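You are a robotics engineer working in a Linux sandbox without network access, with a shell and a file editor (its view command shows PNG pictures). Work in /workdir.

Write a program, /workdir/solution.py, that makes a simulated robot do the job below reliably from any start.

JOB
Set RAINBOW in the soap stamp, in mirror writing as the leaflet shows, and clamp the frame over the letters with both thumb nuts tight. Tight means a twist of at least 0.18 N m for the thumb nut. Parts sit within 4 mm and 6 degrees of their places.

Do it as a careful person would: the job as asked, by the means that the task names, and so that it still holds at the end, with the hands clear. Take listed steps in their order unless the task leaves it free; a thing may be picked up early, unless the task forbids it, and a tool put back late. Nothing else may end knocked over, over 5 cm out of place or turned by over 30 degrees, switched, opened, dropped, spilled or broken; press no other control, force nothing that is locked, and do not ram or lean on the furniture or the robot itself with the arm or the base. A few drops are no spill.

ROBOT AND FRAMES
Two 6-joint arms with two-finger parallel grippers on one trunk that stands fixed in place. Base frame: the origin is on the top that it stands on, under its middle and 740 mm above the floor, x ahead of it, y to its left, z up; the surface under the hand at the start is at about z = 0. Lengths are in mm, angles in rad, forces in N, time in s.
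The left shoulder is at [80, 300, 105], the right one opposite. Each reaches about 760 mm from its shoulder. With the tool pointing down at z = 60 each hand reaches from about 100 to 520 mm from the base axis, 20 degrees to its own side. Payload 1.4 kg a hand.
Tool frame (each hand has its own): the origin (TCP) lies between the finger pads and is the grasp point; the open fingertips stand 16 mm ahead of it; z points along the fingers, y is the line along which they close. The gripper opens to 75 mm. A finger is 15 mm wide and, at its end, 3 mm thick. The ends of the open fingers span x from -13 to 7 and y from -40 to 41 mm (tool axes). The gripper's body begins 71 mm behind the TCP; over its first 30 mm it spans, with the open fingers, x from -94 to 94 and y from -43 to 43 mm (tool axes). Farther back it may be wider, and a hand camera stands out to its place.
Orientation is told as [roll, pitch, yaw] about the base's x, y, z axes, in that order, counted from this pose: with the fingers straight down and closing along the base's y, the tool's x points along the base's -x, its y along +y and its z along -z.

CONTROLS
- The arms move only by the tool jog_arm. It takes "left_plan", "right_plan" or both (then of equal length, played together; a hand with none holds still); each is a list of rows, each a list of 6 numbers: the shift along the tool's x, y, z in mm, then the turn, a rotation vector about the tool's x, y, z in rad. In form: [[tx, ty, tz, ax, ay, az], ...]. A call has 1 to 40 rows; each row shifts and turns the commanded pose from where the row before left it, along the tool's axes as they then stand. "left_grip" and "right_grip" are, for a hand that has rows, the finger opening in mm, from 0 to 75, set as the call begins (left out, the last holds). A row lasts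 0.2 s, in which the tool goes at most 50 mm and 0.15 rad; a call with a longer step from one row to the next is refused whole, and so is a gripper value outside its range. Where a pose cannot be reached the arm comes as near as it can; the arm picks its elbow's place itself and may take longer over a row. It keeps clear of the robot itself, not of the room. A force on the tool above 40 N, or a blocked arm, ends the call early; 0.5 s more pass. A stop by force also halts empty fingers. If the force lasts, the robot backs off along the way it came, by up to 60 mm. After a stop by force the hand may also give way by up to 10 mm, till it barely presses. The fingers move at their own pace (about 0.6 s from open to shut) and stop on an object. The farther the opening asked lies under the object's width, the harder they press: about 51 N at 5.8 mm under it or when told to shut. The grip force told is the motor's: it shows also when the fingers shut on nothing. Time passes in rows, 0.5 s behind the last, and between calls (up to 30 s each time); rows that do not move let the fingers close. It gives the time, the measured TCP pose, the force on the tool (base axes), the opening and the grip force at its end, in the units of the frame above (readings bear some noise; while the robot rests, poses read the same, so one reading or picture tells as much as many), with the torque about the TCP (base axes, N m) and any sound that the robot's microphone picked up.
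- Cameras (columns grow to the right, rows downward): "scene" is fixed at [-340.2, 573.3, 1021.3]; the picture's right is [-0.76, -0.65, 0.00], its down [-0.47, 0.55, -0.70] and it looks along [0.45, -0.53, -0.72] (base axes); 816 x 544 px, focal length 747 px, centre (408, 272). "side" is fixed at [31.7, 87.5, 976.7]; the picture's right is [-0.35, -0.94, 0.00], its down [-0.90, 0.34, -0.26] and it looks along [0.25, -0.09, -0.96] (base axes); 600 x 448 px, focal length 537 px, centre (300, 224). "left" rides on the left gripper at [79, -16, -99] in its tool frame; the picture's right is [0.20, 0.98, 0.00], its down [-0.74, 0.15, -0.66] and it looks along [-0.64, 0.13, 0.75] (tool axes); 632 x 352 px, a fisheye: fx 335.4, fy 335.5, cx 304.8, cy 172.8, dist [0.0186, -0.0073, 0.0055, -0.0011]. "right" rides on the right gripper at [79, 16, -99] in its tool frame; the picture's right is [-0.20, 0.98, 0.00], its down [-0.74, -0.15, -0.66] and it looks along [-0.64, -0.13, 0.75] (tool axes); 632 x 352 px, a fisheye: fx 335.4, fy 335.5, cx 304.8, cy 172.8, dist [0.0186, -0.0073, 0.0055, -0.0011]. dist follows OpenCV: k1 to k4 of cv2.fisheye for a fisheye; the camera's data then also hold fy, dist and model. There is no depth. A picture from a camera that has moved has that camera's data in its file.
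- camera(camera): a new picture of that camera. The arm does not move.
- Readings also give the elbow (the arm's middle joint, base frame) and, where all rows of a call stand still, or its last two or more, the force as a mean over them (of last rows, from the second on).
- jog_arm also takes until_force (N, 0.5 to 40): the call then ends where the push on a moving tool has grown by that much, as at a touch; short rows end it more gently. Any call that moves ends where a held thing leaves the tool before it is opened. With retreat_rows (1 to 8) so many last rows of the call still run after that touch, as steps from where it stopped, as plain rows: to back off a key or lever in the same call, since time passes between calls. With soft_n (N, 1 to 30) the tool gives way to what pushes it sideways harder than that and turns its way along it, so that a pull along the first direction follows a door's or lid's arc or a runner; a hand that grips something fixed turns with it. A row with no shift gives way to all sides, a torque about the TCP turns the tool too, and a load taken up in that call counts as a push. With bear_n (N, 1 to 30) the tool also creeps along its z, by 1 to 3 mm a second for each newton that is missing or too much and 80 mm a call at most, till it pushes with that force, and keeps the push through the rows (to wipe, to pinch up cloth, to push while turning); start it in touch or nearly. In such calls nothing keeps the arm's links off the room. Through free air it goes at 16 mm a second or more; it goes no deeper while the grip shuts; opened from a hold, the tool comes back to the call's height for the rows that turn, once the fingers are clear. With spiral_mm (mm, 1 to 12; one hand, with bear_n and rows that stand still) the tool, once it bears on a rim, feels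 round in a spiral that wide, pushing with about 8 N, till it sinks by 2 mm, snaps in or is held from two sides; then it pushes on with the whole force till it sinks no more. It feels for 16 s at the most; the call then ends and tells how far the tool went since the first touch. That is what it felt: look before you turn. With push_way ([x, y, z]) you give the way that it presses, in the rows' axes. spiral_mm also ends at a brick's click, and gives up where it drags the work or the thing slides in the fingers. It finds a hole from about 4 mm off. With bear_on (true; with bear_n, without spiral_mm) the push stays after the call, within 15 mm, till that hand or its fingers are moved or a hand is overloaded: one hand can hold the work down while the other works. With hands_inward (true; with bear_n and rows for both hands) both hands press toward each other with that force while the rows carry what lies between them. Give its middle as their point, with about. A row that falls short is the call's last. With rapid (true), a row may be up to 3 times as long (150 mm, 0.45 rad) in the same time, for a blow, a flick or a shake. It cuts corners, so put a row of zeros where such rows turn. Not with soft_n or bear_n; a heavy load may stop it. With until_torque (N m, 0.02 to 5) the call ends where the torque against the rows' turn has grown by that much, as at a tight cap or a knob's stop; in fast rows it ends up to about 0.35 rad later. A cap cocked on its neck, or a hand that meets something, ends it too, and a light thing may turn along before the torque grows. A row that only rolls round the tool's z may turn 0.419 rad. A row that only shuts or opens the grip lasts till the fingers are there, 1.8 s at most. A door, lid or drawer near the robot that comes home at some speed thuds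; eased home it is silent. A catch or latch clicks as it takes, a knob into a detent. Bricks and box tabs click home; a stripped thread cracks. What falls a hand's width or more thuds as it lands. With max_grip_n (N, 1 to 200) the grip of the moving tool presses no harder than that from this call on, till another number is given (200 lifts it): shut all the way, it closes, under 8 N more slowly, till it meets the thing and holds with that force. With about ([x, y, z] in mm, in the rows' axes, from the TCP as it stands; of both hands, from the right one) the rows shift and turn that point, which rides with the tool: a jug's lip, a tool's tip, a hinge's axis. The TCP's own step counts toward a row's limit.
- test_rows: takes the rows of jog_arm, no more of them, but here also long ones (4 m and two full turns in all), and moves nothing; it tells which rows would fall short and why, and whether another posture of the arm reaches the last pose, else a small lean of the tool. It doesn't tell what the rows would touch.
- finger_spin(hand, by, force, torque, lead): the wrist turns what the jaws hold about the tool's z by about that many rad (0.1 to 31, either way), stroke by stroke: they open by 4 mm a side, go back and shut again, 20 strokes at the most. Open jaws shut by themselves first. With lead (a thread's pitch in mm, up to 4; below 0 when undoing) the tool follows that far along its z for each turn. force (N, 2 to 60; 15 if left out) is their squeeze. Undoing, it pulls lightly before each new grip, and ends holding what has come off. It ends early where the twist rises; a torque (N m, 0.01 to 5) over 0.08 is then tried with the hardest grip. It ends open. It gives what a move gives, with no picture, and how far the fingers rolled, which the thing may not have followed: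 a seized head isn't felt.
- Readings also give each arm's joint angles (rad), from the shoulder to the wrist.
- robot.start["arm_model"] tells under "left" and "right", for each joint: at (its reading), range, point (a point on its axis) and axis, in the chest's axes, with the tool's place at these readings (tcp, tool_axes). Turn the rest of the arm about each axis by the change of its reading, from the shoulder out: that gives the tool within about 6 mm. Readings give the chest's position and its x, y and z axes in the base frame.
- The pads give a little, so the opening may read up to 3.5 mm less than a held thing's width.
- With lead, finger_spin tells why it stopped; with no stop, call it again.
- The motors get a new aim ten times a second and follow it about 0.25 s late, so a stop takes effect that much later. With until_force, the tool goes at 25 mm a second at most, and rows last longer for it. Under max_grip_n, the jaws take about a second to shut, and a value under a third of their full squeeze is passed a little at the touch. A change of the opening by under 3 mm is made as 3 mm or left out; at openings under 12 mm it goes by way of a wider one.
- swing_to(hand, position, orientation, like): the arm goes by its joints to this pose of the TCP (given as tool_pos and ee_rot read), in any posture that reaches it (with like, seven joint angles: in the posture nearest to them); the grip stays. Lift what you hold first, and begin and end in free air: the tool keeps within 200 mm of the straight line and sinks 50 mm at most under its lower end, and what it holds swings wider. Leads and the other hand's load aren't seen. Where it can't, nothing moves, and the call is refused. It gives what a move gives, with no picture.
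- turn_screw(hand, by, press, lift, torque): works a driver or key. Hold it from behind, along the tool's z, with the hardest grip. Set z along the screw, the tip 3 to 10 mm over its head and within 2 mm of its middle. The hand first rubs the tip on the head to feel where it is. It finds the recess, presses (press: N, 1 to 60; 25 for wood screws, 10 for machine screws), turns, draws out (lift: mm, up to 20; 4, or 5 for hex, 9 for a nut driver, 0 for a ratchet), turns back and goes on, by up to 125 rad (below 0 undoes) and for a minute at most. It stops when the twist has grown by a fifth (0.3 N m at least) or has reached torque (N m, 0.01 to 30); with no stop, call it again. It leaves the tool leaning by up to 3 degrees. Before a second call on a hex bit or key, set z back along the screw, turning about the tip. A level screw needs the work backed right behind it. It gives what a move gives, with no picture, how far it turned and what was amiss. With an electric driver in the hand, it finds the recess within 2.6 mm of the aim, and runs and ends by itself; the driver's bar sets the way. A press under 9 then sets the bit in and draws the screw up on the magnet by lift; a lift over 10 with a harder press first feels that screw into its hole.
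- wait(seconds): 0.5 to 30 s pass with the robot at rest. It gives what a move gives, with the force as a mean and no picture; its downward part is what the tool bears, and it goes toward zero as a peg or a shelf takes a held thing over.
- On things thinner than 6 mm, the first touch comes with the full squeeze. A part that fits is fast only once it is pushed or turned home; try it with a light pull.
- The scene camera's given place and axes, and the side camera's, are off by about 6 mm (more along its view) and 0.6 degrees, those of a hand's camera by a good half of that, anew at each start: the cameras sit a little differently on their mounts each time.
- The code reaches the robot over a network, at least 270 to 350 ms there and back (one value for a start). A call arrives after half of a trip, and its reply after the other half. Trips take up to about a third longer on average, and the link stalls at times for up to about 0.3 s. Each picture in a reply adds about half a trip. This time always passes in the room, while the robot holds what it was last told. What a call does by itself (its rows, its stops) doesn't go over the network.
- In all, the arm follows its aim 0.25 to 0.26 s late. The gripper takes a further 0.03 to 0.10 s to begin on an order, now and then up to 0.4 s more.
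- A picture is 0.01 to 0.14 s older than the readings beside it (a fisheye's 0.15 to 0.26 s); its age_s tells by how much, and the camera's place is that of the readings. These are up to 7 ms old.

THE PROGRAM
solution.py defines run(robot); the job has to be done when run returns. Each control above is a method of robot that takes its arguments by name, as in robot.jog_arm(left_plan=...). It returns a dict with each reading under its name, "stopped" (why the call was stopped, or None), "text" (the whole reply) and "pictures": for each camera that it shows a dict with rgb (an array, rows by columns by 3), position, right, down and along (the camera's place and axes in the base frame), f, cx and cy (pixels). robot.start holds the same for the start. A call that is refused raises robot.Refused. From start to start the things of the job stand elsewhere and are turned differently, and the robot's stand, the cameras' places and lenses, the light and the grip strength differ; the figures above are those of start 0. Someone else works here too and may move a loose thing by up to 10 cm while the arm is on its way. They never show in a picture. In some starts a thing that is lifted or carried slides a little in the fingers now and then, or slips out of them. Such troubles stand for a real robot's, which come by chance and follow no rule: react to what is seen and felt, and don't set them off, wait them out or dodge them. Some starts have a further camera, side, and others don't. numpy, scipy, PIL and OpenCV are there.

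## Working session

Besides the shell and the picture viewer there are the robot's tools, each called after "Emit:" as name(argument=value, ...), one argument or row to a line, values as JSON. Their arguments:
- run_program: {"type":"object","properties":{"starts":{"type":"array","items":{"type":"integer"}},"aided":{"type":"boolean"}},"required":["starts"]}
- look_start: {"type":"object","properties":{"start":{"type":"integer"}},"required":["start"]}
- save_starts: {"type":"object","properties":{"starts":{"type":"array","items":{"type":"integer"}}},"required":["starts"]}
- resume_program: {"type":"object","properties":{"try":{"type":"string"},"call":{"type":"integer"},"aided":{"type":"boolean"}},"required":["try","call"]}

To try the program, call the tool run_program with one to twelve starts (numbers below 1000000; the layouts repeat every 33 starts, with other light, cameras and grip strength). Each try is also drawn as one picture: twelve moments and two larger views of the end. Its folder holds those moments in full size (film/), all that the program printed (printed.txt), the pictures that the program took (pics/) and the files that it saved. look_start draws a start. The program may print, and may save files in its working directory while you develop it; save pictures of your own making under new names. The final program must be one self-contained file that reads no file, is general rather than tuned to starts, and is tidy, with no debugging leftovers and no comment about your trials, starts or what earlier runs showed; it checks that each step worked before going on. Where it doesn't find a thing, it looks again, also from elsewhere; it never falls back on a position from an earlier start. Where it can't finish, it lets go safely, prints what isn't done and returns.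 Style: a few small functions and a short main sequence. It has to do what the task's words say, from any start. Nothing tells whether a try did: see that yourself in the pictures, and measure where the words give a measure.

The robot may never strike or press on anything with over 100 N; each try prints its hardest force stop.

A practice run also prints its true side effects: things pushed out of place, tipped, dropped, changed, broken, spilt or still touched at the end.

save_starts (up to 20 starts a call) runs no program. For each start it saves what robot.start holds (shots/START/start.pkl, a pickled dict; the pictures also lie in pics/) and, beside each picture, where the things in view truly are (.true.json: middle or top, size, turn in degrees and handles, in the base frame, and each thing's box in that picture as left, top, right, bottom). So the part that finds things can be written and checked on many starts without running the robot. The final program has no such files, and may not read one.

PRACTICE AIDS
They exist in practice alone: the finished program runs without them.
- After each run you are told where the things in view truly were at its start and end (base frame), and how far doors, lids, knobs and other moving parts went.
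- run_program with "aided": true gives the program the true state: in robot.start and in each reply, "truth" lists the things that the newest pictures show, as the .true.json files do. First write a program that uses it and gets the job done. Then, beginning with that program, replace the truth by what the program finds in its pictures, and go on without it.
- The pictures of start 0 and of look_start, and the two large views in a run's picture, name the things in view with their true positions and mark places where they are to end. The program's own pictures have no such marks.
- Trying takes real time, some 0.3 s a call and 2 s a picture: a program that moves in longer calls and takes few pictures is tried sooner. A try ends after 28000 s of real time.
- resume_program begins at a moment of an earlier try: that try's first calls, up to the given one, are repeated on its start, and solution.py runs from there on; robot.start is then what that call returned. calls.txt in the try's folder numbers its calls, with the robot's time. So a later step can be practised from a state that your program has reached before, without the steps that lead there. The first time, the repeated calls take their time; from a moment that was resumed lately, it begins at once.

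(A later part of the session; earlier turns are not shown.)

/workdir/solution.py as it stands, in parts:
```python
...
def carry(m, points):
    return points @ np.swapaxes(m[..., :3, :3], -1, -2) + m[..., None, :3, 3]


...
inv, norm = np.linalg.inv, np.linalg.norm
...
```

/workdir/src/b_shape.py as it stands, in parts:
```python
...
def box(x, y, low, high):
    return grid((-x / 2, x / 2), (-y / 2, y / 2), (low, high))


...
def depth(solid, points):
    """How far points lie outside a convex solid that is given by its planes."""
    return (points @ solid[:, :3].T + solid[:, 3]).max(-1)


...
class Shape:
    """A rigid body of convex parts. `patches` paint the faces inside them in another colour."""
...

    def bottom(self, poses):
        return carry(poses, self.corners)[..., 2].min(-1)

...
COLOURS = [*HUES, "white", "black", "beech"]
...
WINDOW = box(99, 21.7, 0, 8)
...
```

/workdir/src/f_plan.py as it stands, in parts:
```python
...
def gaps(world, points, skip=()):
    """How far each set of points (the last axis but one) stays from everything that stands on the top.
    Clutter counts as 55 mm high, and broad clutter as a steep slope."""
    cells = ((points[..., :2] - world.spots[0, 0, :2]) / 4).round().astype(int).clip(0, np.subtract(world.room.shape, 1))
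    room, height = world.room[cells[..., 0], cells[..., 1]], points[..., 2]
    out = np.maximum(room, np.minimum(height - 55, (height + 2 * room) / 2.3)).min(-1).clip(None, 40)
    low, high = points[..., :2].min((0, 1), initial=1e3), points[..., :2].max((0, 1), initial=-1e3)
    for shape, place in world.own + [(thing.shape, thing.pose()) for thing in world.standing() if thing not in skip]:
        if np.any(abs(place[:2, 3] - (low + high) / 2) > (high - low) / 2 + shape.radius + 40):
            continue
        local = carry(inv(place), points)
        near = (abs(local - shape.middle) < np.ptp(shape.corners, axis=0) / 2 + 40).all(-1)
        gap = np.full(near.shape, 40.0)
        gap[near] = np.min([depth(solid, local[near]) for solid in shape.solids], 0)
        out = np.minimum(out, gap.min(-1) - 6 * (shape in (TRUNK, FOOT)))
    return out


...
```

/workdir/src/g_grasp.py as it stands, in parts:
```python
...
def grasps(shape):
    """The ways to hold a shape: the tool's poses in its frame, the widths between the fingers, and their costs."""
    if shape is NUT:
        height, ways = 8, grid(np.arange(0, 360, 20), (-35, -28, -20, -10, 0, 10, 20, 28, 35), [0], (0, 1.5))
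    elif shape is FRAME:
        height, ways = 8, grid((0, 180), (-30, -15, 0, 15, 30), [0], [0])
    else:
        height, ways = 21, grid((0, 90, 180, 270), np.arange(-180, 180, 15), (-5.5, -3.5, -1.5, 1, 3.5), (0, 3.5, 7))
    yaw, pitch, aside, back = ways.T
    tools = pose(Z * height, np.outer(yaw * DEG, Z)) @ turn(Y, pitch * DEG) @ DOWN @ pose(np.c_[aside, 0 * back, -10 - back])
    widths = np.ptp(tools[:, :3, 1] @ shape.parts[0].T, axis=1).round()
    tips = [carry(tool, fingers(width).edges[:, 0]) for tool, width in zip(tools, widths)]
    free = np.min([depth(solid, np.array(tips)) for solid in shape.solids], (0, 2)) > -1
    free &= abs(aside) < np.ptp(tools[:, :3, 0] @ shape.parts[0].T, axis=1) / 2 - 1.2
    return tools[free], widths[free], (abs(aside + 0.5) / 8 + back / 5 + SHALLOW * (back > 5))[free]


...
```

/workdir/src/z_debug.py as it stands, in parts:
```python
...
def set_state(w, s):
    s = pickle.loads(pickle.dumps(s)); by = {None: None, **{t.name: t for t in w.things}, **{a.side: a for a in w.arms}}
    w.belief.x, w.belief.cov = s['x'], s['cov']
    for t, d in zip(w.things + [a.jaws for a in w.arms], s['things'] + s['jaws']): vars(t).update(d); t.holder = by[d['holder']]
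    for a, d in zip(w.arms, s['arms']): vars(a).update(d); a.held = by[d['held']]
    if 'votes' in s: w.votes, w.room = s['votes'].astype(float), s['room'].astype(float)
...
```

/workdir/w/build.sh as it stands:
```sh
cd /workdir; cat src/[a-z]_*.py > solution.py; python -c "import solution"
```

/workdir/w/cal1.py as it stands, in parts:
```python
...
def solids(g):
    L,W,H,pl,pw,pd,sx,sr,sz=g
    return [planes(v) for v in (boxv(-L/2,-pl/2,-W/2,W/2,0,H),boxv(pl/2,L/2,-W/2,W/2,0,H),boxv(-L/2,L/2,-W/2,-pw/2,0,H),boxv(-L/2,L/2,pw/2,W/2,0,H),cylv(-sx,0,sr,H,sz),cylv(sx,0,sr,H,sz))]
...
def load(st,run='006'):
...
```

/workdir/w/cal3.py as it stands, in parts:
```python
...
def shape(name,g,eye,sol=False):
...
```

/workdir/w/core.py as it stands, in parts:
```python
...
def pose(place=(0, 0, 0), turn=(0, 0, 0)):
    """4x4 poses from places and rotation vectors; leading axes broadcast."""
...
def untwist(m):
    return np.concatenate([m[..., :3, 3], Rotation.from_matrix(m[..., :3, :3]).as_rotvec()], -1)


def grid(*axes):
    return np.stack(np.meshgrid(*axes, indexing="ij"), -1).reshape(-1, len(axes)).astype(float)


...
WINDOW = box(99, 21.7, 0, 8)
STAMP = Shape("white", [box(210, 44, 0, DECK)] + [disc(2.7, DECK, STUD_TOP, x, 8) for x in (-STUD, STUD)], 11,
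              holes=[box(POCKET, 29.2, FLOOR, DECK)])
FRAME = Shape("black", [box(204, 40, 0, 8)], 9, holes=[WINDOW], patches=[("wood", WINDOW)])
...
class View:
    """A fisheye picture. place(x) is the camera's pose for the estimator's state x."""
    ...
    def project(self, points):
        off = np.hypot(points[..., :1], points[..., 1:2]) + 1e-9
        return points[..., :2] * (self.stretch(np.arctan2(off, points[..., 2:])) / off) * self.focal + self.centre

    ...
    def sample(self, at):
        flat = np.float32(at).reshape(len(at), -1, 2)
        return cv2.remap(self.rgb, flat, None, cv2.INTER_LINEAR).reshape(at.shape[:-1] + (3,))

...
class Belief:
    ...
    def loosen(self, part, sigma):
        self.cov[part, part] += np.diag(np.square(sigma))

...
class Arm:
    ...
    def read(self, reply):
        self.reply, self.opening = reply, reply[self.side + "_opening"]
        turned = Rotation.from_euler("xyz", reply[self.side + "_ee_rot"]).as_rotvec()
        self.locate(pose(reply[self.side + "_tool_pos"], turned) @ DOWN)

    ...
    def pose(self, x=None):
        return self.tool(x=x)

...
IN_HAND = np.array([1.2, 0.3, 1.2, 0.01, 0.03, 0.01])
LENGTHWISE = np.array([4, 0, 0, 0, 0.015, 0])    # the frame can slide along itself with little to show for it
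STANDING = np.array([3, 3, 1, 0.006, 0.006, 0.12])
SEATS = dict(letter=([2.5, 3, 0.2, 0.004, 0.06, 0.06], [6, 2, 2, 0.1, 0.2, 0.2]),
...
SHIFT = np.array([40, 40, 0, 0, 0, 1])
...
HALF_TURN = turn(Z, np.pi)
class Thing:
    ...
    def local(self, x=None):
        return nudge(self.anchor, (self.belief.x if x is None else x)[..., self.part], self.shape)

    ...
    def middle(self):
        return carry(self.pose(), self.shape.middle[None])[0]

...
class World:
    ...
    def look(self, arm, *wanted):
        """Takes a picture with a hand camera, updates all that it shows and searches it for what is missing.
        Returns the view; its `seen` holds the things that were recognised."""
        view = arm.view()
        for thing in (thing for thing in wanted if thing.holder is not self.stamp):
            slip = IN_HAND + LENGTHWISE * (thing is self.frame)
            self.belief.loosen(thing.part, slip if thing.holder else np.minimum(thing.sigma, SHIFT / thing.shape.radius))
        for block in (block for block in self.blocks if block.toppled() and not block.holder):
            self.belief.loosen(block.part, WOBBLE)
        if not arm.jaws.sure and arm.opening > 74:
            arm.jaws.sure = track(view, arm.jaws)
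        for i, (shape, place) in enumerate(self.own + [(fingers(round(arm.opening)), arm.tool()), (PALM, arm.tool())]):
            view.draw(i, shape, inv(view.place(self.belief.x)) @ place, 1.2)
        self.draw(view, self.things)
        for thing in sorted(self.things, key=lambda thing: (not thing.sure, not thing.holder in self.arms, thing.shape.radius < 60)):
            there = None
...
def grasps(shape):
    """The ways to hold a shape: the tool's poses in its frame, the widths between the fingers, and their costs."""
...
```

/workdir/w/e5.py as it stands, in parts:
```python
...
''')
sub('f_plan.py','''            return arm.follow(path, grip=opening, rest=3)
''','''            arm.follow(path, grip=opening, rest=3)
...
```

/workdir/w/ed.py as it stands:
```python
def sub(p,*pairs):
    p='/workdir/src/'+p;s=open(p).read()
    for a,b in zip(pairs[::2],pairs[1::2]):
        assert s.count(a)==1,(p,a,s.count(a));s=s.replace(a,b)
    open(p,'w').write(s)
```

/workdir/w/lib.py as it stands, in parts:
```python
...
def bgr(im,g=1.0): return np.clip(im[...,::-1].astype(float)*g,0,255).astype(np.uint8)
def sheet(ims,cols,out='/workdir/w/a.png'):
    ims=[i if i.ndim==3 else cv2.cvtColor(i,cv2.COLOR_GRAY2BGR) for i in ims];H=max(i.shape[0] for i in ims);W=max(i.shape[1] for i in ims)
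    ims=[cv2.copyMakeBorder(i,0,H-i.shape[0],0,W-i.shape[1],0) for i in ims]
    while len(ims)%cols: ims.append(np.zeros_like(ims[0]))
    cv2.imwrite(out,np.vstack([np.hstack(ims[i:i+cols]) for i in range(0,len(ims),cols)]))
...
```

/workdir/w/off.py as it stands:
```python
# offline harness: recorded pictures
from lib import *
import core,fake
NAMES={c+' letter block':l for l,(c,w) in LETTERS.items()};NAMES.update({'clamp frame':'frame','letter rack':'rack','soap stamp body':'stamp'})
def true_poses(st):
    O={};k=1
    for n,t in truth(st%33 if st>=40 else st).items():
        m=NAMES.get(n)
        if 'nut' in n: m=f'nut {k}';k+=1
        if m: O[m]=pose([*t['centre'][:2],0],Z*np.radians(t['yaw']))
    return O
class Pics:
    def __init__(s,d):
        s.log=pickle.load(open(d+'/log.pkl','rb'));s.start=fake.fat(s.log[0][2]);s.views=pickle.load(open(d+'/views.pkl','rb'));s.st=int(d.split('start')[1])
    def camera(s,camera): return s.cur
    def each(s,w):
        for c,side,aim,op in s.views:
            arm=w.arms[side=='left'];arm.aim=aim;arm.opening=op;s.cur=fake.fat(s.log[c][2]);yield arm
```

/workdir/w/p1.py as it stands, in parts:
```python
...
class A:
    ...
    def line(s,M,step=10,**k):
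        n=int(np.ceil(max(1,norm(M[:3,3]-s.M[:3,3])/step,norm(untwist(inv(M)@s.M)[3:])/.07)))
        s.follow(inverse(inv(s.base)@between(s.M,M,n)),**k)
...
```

```bash
cd /workdir/w; cat > t25.py <<'E'
# replay looks at the held frame with wrong priors along its length
from lib import *
import core,fake
core.note=lambda *a,**k:None
exec(open('/workdir/src/z_debug.py').read().split('def get_state')[1].join(['def get_state','']).split('_look, _mount')[0])
def one(d):
    S,M=pickle.load(open(d+'/states.pkl','rb'));L=pickle.load(open(d+'/log.pkl','rb'));out=[]
    class R:
        start=fake.fat(L[0][2])
        def camera(camera): return R.cur
    w=World(R)
    for n,c,side,wanted,st in S:
        if wanted[:1]==['frame'] and st['things'][1]['holder']==side:
            row=[]
            for off in (0,-7,7):
                set_state(w,st);arm=w.arms[side=='left'];R.cur=fake.fat(L[c+1][2]);f=w.frame
                f.anchor=pose(off*X)@f.anchor;seen=w.look(arm,f,w.stamp).seen
                m=untwist(f.local()@grasps(FRAME)[0][f.grasp]);row.append(f"{m[0]:5.1f}{' ' if f in seen else '!'}")
            tr=[t['centre'] for t in R.cur['truth'] if 'frame' in t['name']]
            out.append(f"#{n} "+''.join(row)+f"({(f.middle()-tr[0])[1]:.0f})")
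    print(d[-11:],' | '.join(out),flush=True)
from multiprocessing import Pool
Pool(2,maxtasksperchild=1).map(one,sorted(glob.glob('/workdir/runs/03[689]*')),1)
E
export OMP_NUM_THREADS=1; python t25.py
```

```text
036_start11 
036_start24 #68  -4.6  -4.9  -4.5 (2) | #69  -3.9  -8.6  -6.3 (3) | #70  -3.4  -3.5   7.0 (-10)
036_start27 #60   0.5   0.5   0.6 (-0) | #61   0.9   0.3   0.9 (-3) | #62   0.6   0.6   0.6 (-0)
036_start28 #74  -1.0  -0.9  -0.6 (-1) | #75  -1.7  -1.0  -1.5 (-2) | #76  -3.6  -3.6   6.8 (6)
/036_start4 #57  -0.8  -0.5  -0.6 (-2) | #58  -1.1  -2.5  -1.1 (-1) | #59  -1.3   1.1  -1.4 (-1)
038_start12 #60  -0.6   0.1   0.1 (-6) | #61  -0.7  -0.7  -0.6 (-5) | #62  -0.4  -1.4  -0.4 (-4)
038_start15 #61  -3.2  -2.8  -2.4 (2) | #62  -1.6  -9.9  -0.7 (-0) | #63  -2.6  -2.6  -2.6 (2)
038_start13 #60  -0.3  -0.3  -0.3 (-1) | #61  -0.3  -0.3   6.1 (-8) | #62  -1.6  -1.7  -1.4 (-0)
038_start17 #69  -1.3  -0.9  -1.0 (-1) | #70  -7.8  -1.7  -1.8 (1) | #71  -2.7  -2.7  -2.7 (2)
/038_start6 #54  -2.1  -7.9  -2.0 (3) | #55  -6.6  -6.9  -5.9 (7) | #56  -0.2  -0.2  -0.2 (1)
/038_start8 #54  -0.8  -0.9  -0.7 (-1) | #55  -1.3  -1.3  -1.3 (-2) | #56  -0.6  -1.4   3.8 (-6)
039_start19 #75  -0.3  -0.4  -0.2 (0) | #76  -0.6  -0.7   5.3 (6) | #77  -2.0  -2.0   8.8 (9)
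039_start21 #60  -8.5  -9.2   0.1 (-1) | #61   0.1   0.1   0.1 (-1) | #62  -0.1  -0.1   6.5 (-8)
039_start22 #60  -8.2  -8.2  -7.4 (8) | #61  -6.1  -9.0  -6.2 (7) | #62  -1.0  -2.5  -0.9 (2)
039_start23 
039_start25 #67  -4.0  -4.0  -1.8 (2) | #68  -0.7  -0.8  -0.4 (1) | #69  -3.4  -3.5  -3.4 (4)
039_start20 #57  -5.8  -5.8  -5.8 (-0) | #58  -5.8  -6.0  -5.6 (-0) | #59   0.2  -5.8   0.5 (-7) | #60  -7.2  -7.2 -11.2 (3) | #61 -10.9 -10.9 -10.7 (3) | #62  -9.7 -11.3  -9.2 (1) | #65   6.3  -1.3   6.3 (-2) | #66   0.9   5.3   0.6 (5) | #67  -3.8  -3.8  -3.8 (7) | #68   2.3   4.9   5.2 (-1) | #69   4.2   4.1   5.0 (-1) | #70   5.2   2.7   5.2 (-1)
039_start26 #63  -2.7  -2.8  -2.3 (2) | #64  -4.5  -0.8  -2.1 (1) | #65  -1.0  -4.0  -2.4 (2)
039_start30 #63  -3.9  -4.8  -3.8 (3) | #64  -3.4   0.4   0.4 (-2) | #65   0.5   0.5   0.5 (-0)
```

```bash
cd /workdir/w; cp -r ../src /tmp/src_before_frame; cat t5.py; grep -n "solids\[0\]\|parts\[0\]\|WINDOW\|\.pale" ../src/*.py
```

```text
import sys;sys.path.insert(0,'/workdir')
from off import *
import solution as S
def one(d):
    o='/tmp/o/'+os.path.basename(d);os.system(f'rm -rf {o}; mkdir -p {o}');R=Pics(d);os.chdir(o);S.DBG['n']=0;w=S.World(R);O=true_poses(R.st);V=[];t0=time.time()
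    for i,arm in enumerate(R.each(w)):
        V.append(w.look(arm))
        if len(V)==11: w.chart(V);V=[]
        if i==21: break
    r=[]
    for t in w.things:
        if t.anchor is None: r.append(t.name+'?');continue
        T=O[t.name] if 'nut' not in t.name else min(O['nut 1'],O['nut 2'],key=lambda M:norm(M[:3,3]-t.middle()))
        e=t.middle()-carry(T,t.shape.middle[None])[0];ro=np.degrees(untwist(inv(T)@t.pose())[3:]);yaw=ro[2] if t.name in 'RABW' or t.name=='stamp' else (ro[2]+90)%180-90
        r.append(f"{t.name}{'' if t.sure else '~'}({e[0]:.0f},{e[1]:.0f},{e[2]:.0f}"+(f" {yaw:.0f}°" if 'nut' not in t.name else '')+(f" tilt{np.degrees(np.arccos(t.pose()[2,2])):.0f}" if t.pose()[2,2]<.997 else '')+')')
    pickle.dump(S.DBG.pop('letters',[]),open('letters.pkl','wb'))
    print(R.st,' '.join(r),'rej',open('dbg.txt').read().count('!!'),round(time.time()-t0),flush=True)
if __name__=='__main__':
    from multiprocessing import Pool
    Pool(2).map(one,[os.path.abspath(d) for g in sys.argv[1:] for d in sorted(glob.glob('../runs/'+g))],1)
../src/b_shape.py:66:        self.pale = np.isin(self.paint, [COLOURS.index("white"), COLOURS.index("wood")])
../src/b_shape.py:120:WINDOW = box(99, 21.7, 0, 8)
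../src/b_shape.py:123:FRAME = Shape("black", [box(204, 40, 0, 8)], 9, holes=[WINDOW], patches=[("wood", WINDOW)])
../src/c_view.py:135:    fill = np.maximum(view.maps[shape.paint, row, column], shape.pale * view.shade * view.dull[row, column])
../src/e_world.py:172:                spots[depth(base.shape.solids[0], local) < 0, 2] = base.pose()[2, 3].clip(0) + top
../src/e_world.py:195:            self.votes[depth(thing.shape.solids[0], local) < (18 if thing is self.stamp else 8)] = 9
../src/e_world.py:197:            self.votes[depth(shape.solids[0], carry(inv(place), self.spots + Z)) < 8] = 9
../src/g_grasp.py:20:    widths = np.ptp(tools[:, :3, 1] @ shape.parts[0].T, axis=1).round()
../src/g_grasp.py:23:    free &= abs(aside) < np.ptp(tools[:, :3, 0] @ shape.parts[0].T, axis=1) / 2 - 1.2
```

```bash
cd /workdir/w; export OMP_NUM_THREADS=1; sh build.sh; cp ../solution.py /tmp/sol_base.py; python - <<'E'
from ed import sub
sub('b_shape.py', '''WINDOW = box(99, 21.7, 0, 8)
''', '', '''FRAME = Shape("black", [box(204, 40, 0, 8)], 9, holes=[WINDOW], patches=[("wood", WINDOW)])
''', '''FRAME = Shape("black", [part * (side, side, 1) for part in (box(52.5, 40, 0, 8) + 75.75 * X, box(99, 9.15, 0, 8) + 15.425 * Y)
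                        for side in (1, -1)], 6)
FRAME.outline = FRAME.edges[::2]
''', '''        self.pale = np.isin(self.paint, [COLOURS.index("white"), COLOURS.index("wood")])
''', '''        self.pale = self.paint == COLOURS.index("white")
''', '''    def bottom(self''', '''    def distance(self, points):
        """About how far points lie outside the shape."""
        return np.min([depth(solid, points) for solid in self.solids], 0)

    def bottom(self''')
sub('e_world.py', 'depth(base.shape.solids[0], local)', 'base.shape.distance(local)', 'depth(thing.shape.solids[0], local)', 'thing.shape.distance(local)',
 'depth(shape.solids[0], carry(inv(place), self.spots + Z))', 'shape.distance(carry(inv(place), self.spots + Z))')
sub('f_plan.py', 'np.min([depth(solid, local[near]) for solid in shape.solids], 0)', 'shape.distance(local[near])')
sub('g_grasp.py', 'np.min([depth(solid, np.array(tips)) for solid in shape.solids], (0, 2)) > -1', 'shape.distance(np.array(tips)).min(1) > -1')
E
python t25.py
```

```text
036_start11 
036_start27 #60  -2.1  -2.8  -2.5 (2) | #61  -2.9  -3.6  -3.6 (2) | #62   0.5   0.5   0.5 (-0)
036_start24 #68  -2.4  -2.5  -2.4 (-0) | #69  -2.0  -2.3  -8.2 (5) | #70  -0.7  -0.7  -0.7 (-3)
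036_start28 #74  -0.4  -3.4  -3.1 (-4) | #75  -4.5  -1.7  -0.8 (-1) | #76  -3.6  -0.9  -0.9 (-2)
/036_start4 #57  -6.5  -3.1  -0.2 (-2) | #58  -6.8  -9.3  -3.6 (1) | #59  -1.4  -1.4  -1.3 (-1)
038_start12 #60  -0.4  -7.1   0.1 (-5) | #61  -9.5  -2.2  -2.3 (-2) | #62   2.1   1.4   2.3 (-6)
038_start13 #60  -3.2  -3.3  -2.3 (1) | #61  -3.6  -4.6  -5.4 (3) | #62  -1.6  -1.7  -1.5 (-0)
038_start15 #61  -4.6  -5.7  -5.5 (4) | #62  -9.3  -6.7  -5.8 (4) | #63  -2.6  -0.4  -0.3 (-0)
/038_start6 #54  -0.4  -7.2  -3.9 (5) | #55  -1.8  -2.4  -0.7 (2) | #56  -0.2  -0.2  -0.2 (1)
038_start17 #69  -6.1  -8.0  -7.2 (5) | #70  -3.6  -3.6  -3.5 (2) | #71  -4.2  -1.7  -1.7 (0)
/038_start8 #54  -1.7  -4.0  -2.8 (1) | #55  -8.3  -8.9  -0.7 (-2) | #56  -1.4  -0.6  -1.4 (-1)
039_start19 #75  -1.5  -1.2   0.3 (1) | #76   0.3 -10.4   4.9 (6) | #77 -10.4 -10.6 -10.2 (-10)
039_start21 #60  -2.4 -11.1  -2.4 (1) | #61   0.1   0.1   0.1 (-1) | #62  -1.6  -3.0  -0.1 (-1)
039_start22 #60  -4.3  -4.1  -2.5 (3) | #61  -5.8  -6.3  -5.7 (6) | #62  -0.9  -2.6  -2.3 (3)
039_start23 
039_start20 #57  -9.1  -9.5  -9.0 (3) | #58  -5.5  -5.6  -5.4 (-1) | #59  -5.8  -5.8  -5.7 (-0) | #60 -15.4 -10.5 -10.8 (3) | #61  -7.3 -11.7  -7.5 (-0) | #62  -9.3  -9.7  -9.5 (2) | #65  -1.5   2.4  -0.9 (4) | #66   5.3  -1.8  -0.0 (5) | #67  -3.8  -3.8  -3.7 (7) | #68   2.2   2.3   6.3 (-2) | #69  -1.4  -1.5  -1.3 (5) | #70   5.2   5.3   5.3 (-1)
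039_start25 #67  -2.3 -10.4  -7.6 (8) | #68  -0.8 -10.8  -0.9 (2) | #69  -0.2  -0.2  -0.2 (1)
039_start30 #63 -10.4 -11.4  -4.6 (4) | #64  -2.9  -8.7  -2.9 (2) | #65  -2.6  -2.6  -2.6 (3)
039_start26 #63  -2.2  -2.3  -0.5 (0) | #64  -5.6  -5.9  -9.3 (8) | #65  -1.0 -12.5  -1.0 (0)
```

```bash
cd /workdir/w; export OMP_NUM_THREADS=1; python - <<'E'
from ed import sub
sub('b_shape.py', '''FRAME = Shape("black", [part * (side, side, 1) for part in (box(52.5, 40, 0, 8) + 75.75 * X, box(99, 9.15, 0, 8) + 15.425 * Y)
                        for side in (1, -1)], 6)
FRAME.outline = FRAME.edges[::2]
''','''FRAME = Shape("black", [box(204, 40, 0, 8)], 9, holes=[WINDOW], patches=[("wood", WINDOW)])
''', 'STAMP = Shape(', '''WINDOW = box(99, 21.7, 0, 8)
STAMP = Shape(''',  '''        self.pale = self.paint == COLOURS.index("white")
''', '''        self.pale = np.isin(self.paint, [COLOURS.index("white"), COLOURS.index("wood")])
''')
sub('e_world.py', '''            slip = IN_HAND + LENGTHWISE * (thing is self.frame)
            self.belief.loosen(thing.part, slip if thing.holder else np.minimum(thing.sigma, SHIFT / thing.shape.radius))
''','''            self.belief.loosen(thing.part, IN_HAND if thing.holder else np.minimum(thing.sigma, SHIFT / thing.shape.radius))
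''', '''LENGTHWISE = np.array([4, 0, 0, 0, 0.015, 0])    # the frame can slide along itself with little to show for it
''', '')
sub('e_world.py', '''self.votes[thing.shape.distance(local) < (18''', '''self.votes[thing.shape.distance(local) < (18''')
E
cat > t26.py <<'E'
# rectified strips of the held frame
from lib import *
import core,fake
core.note=lambda *a,**k:None
exec(open('/workdir/src/z_debug.py').read().split('def get_state')[1].join(['def get_state','']).split('_look, _mount')[0])
def one(d):
    S,M=pickle.load(open(d+'/states.pkl','rb'));L=pickle.load(open(d+'/log.pkl','rb'));out=[]
    class R:
        start=fake.fat(L[0][2])
        def camera(camera): return R.cur
    w=World(R)
    for n,c,side,wanted,st in S:
        if wanted[:1]==['frame'] and st['things'][1]['holder']==side:
            set_state(w,st);arm=w.arms[side=='left'];R.cur=fake.fat(L[c+1][2]);f=w.frame
            v=w.look(arm,f,w.stamp);place=inv(v.place(w.belief.x))@f.pose()
            out.append((f'{d[-7:]}#{n}',v.rgb.astype(np.uint8),v.maps[COLOURS.index('black')].astype('f2'),place,v.focal,v.centre,v.bend))
    return out
from multiprocessing import Pool
pickle.dump(sum(Pool(2,maxtasksperchild=1).map(one,sorted(glob.glob('/workdir/runs/03[2689]*')),1),[]),open('/tmp/held.pkl','wb'))
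E
python t26.py; cat > t27.py <<'E'
from lib import *
D=pickle.load(open('/tmp/held.pkl','rb'));ims=[]
def mk(rgb,focal,centre,bend):
    v=View.__new__(View);v.rgb=np.float32(rgb);v.focal,v.centre,v.bend=focal,centre,bend;return v
if __name__=='__main__':
  for name,rgb,black,place,*cam in D:
    v=mk(rgb,*cam)
    if inv(place)[0,3]<0: place=place@HALF_TURN
    P=grid(np.arange(-110,110,.6),np.arange(-15,15,.6),[8]).reshape(-1,50,3)
    im=bgr(255*(v.sample(v.project(carry(place,P)))/255)**.7).swapaxes(0,1).copy()
    for x in (-49.5,49.5): cv2.line(im,(int((x+110)/.6),0),(int((x+110)/.6),6),(0,255,0))
    cv2.putText(im,name[5:],(0,12),0,.4,(0,255,255));ims.append(im)
  sheet(ims,4,'m1.png');print(len(ims))
E
python t27.py
```

```text
multiprocessing.pool.RemoteTraceback: 
"""
Traceback (most recent call last):
  File "/workdir/w/t26.py", line 7, in one
    S,M=pickle.load(open(d+'/states.pkl','rb'));L=pickle.load(open(d+'/log.pkl','rb'));out=[]
                    ~~~~^^^^^^^^^^^^^^^^^^^^^^
FileNotFoundError: [Errno 2] No such file or directory: '/workdir/runs/032_start1/states.pkl'
"""

The above exception was the direct cause of the following exception:

Traceback (most recent call last):
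  File "/workdir/w/t26.py", line 19, in <module>
    pickle.dump(sum(Pool(2,maxtasksperchild=1).map(one,sorted(glob.glob('/workdir/runs/03[2689]*')),1),[]),open('/tmp/held.pkl','wb'))
                    ~~~~~~~~~~~~~~~~~~~~~~~~~~~~~~^^^^^^^^^^^^^^^^^^^^^^^^^^^^^^^^^^^^^^^^^^^^^^^^^^^^
FileNotFoundError: [Errno 2] No such file or directory: '/workdir/runs/032_start1/states.pkl'
Traceback (most recent call last):
  File "/workdir/w/t27.py", line 2, in <module>
    D=pickle.load(open('/tmp/held.pkl','rb'));ims=[]
                  ~~~~^^^^^^^^^^^^^^^^^^^^^^
FileNotFoundError: [Errno 2] No such file or directory: '/tmp/held.pkl'
```

View /workdir/w/m1.png

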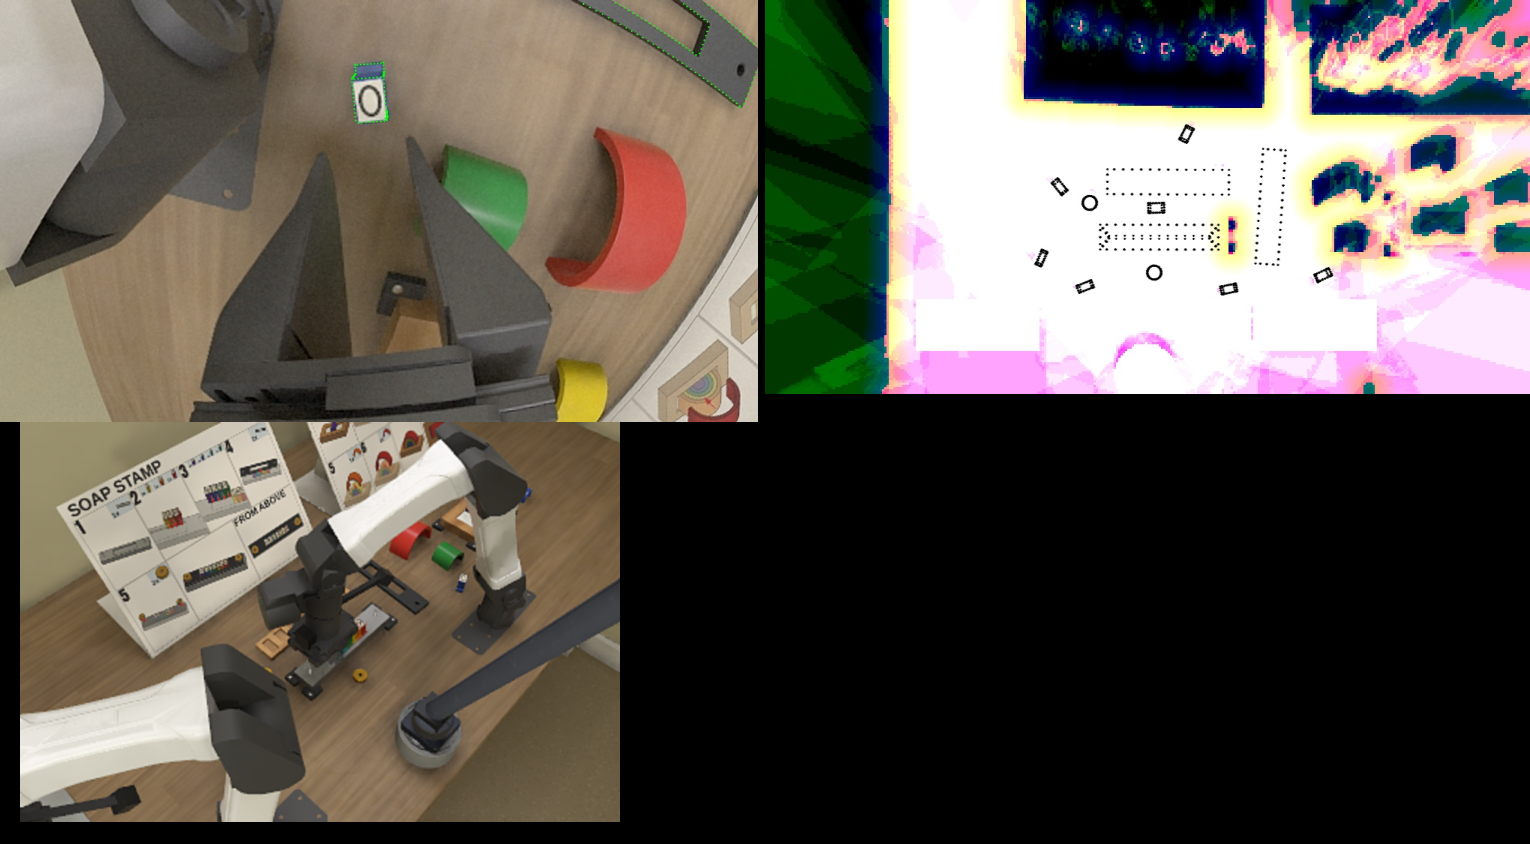

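```bash
cd /workdir; ls; wc -l src/*.py; ls runs | tail -12; ls w | head -80
```

```text
pics
runs
shots
solution.py
src
start0
w
   86 src/a_geo.py
  132 src/b_shape.py
  262 src/c_view.py
  227 src/d_arm.py
  198 src/e_world.py
  159 src/f_plan.py
  119 src/g_grasp.py
  300 src/h_skill.py
   51 src/y_main.py
   99 src/z_debug.py
 1633 total
038_start15
038_start17
038_start6
038_start8
039_start19
039_start20
039_start21
039_start22
039_start23
039_start25
039_start26
039_start30
V.pkl
V2.pkl
V3.pkl
a.png
acq.pkl
acq.py
after.py
arm0.py
b.png
brief.sh
build.sh
cal1.py
cal2.py
cal3.py
cal4.py
calls.py
core.py
crop.py
crops.py
e1.py
e2.py
e3.py
e4.py
e5.py
ed.py
edge.pkl
edge2.pkl
fake.py
fing.py
fit1.py
fit2.py
idle.py
k1.py
k2.py
k3.py
k4.py
k5.py
k6.py
k7.py
k8.py
kin.py
lead.pkl
lib.py
lib0.py
m1.png
m2.png
maps.py
meas.pkl
mont.py
near.pkl
off.py
p1.py
p2.py
p_reach.py
p_sp.py
p_t.py
p_tq.py
plays.py
probe.py
rect.py
relook.py
resume.py
show.sh
src_old1
src_old2
src_old3
src_old4
st.py
strokes.py
t.py
t1.py
t10.py
t11.py
t12.py
t13.py
t14.py
t15.py
t16.py
t17.py
t18.py
```

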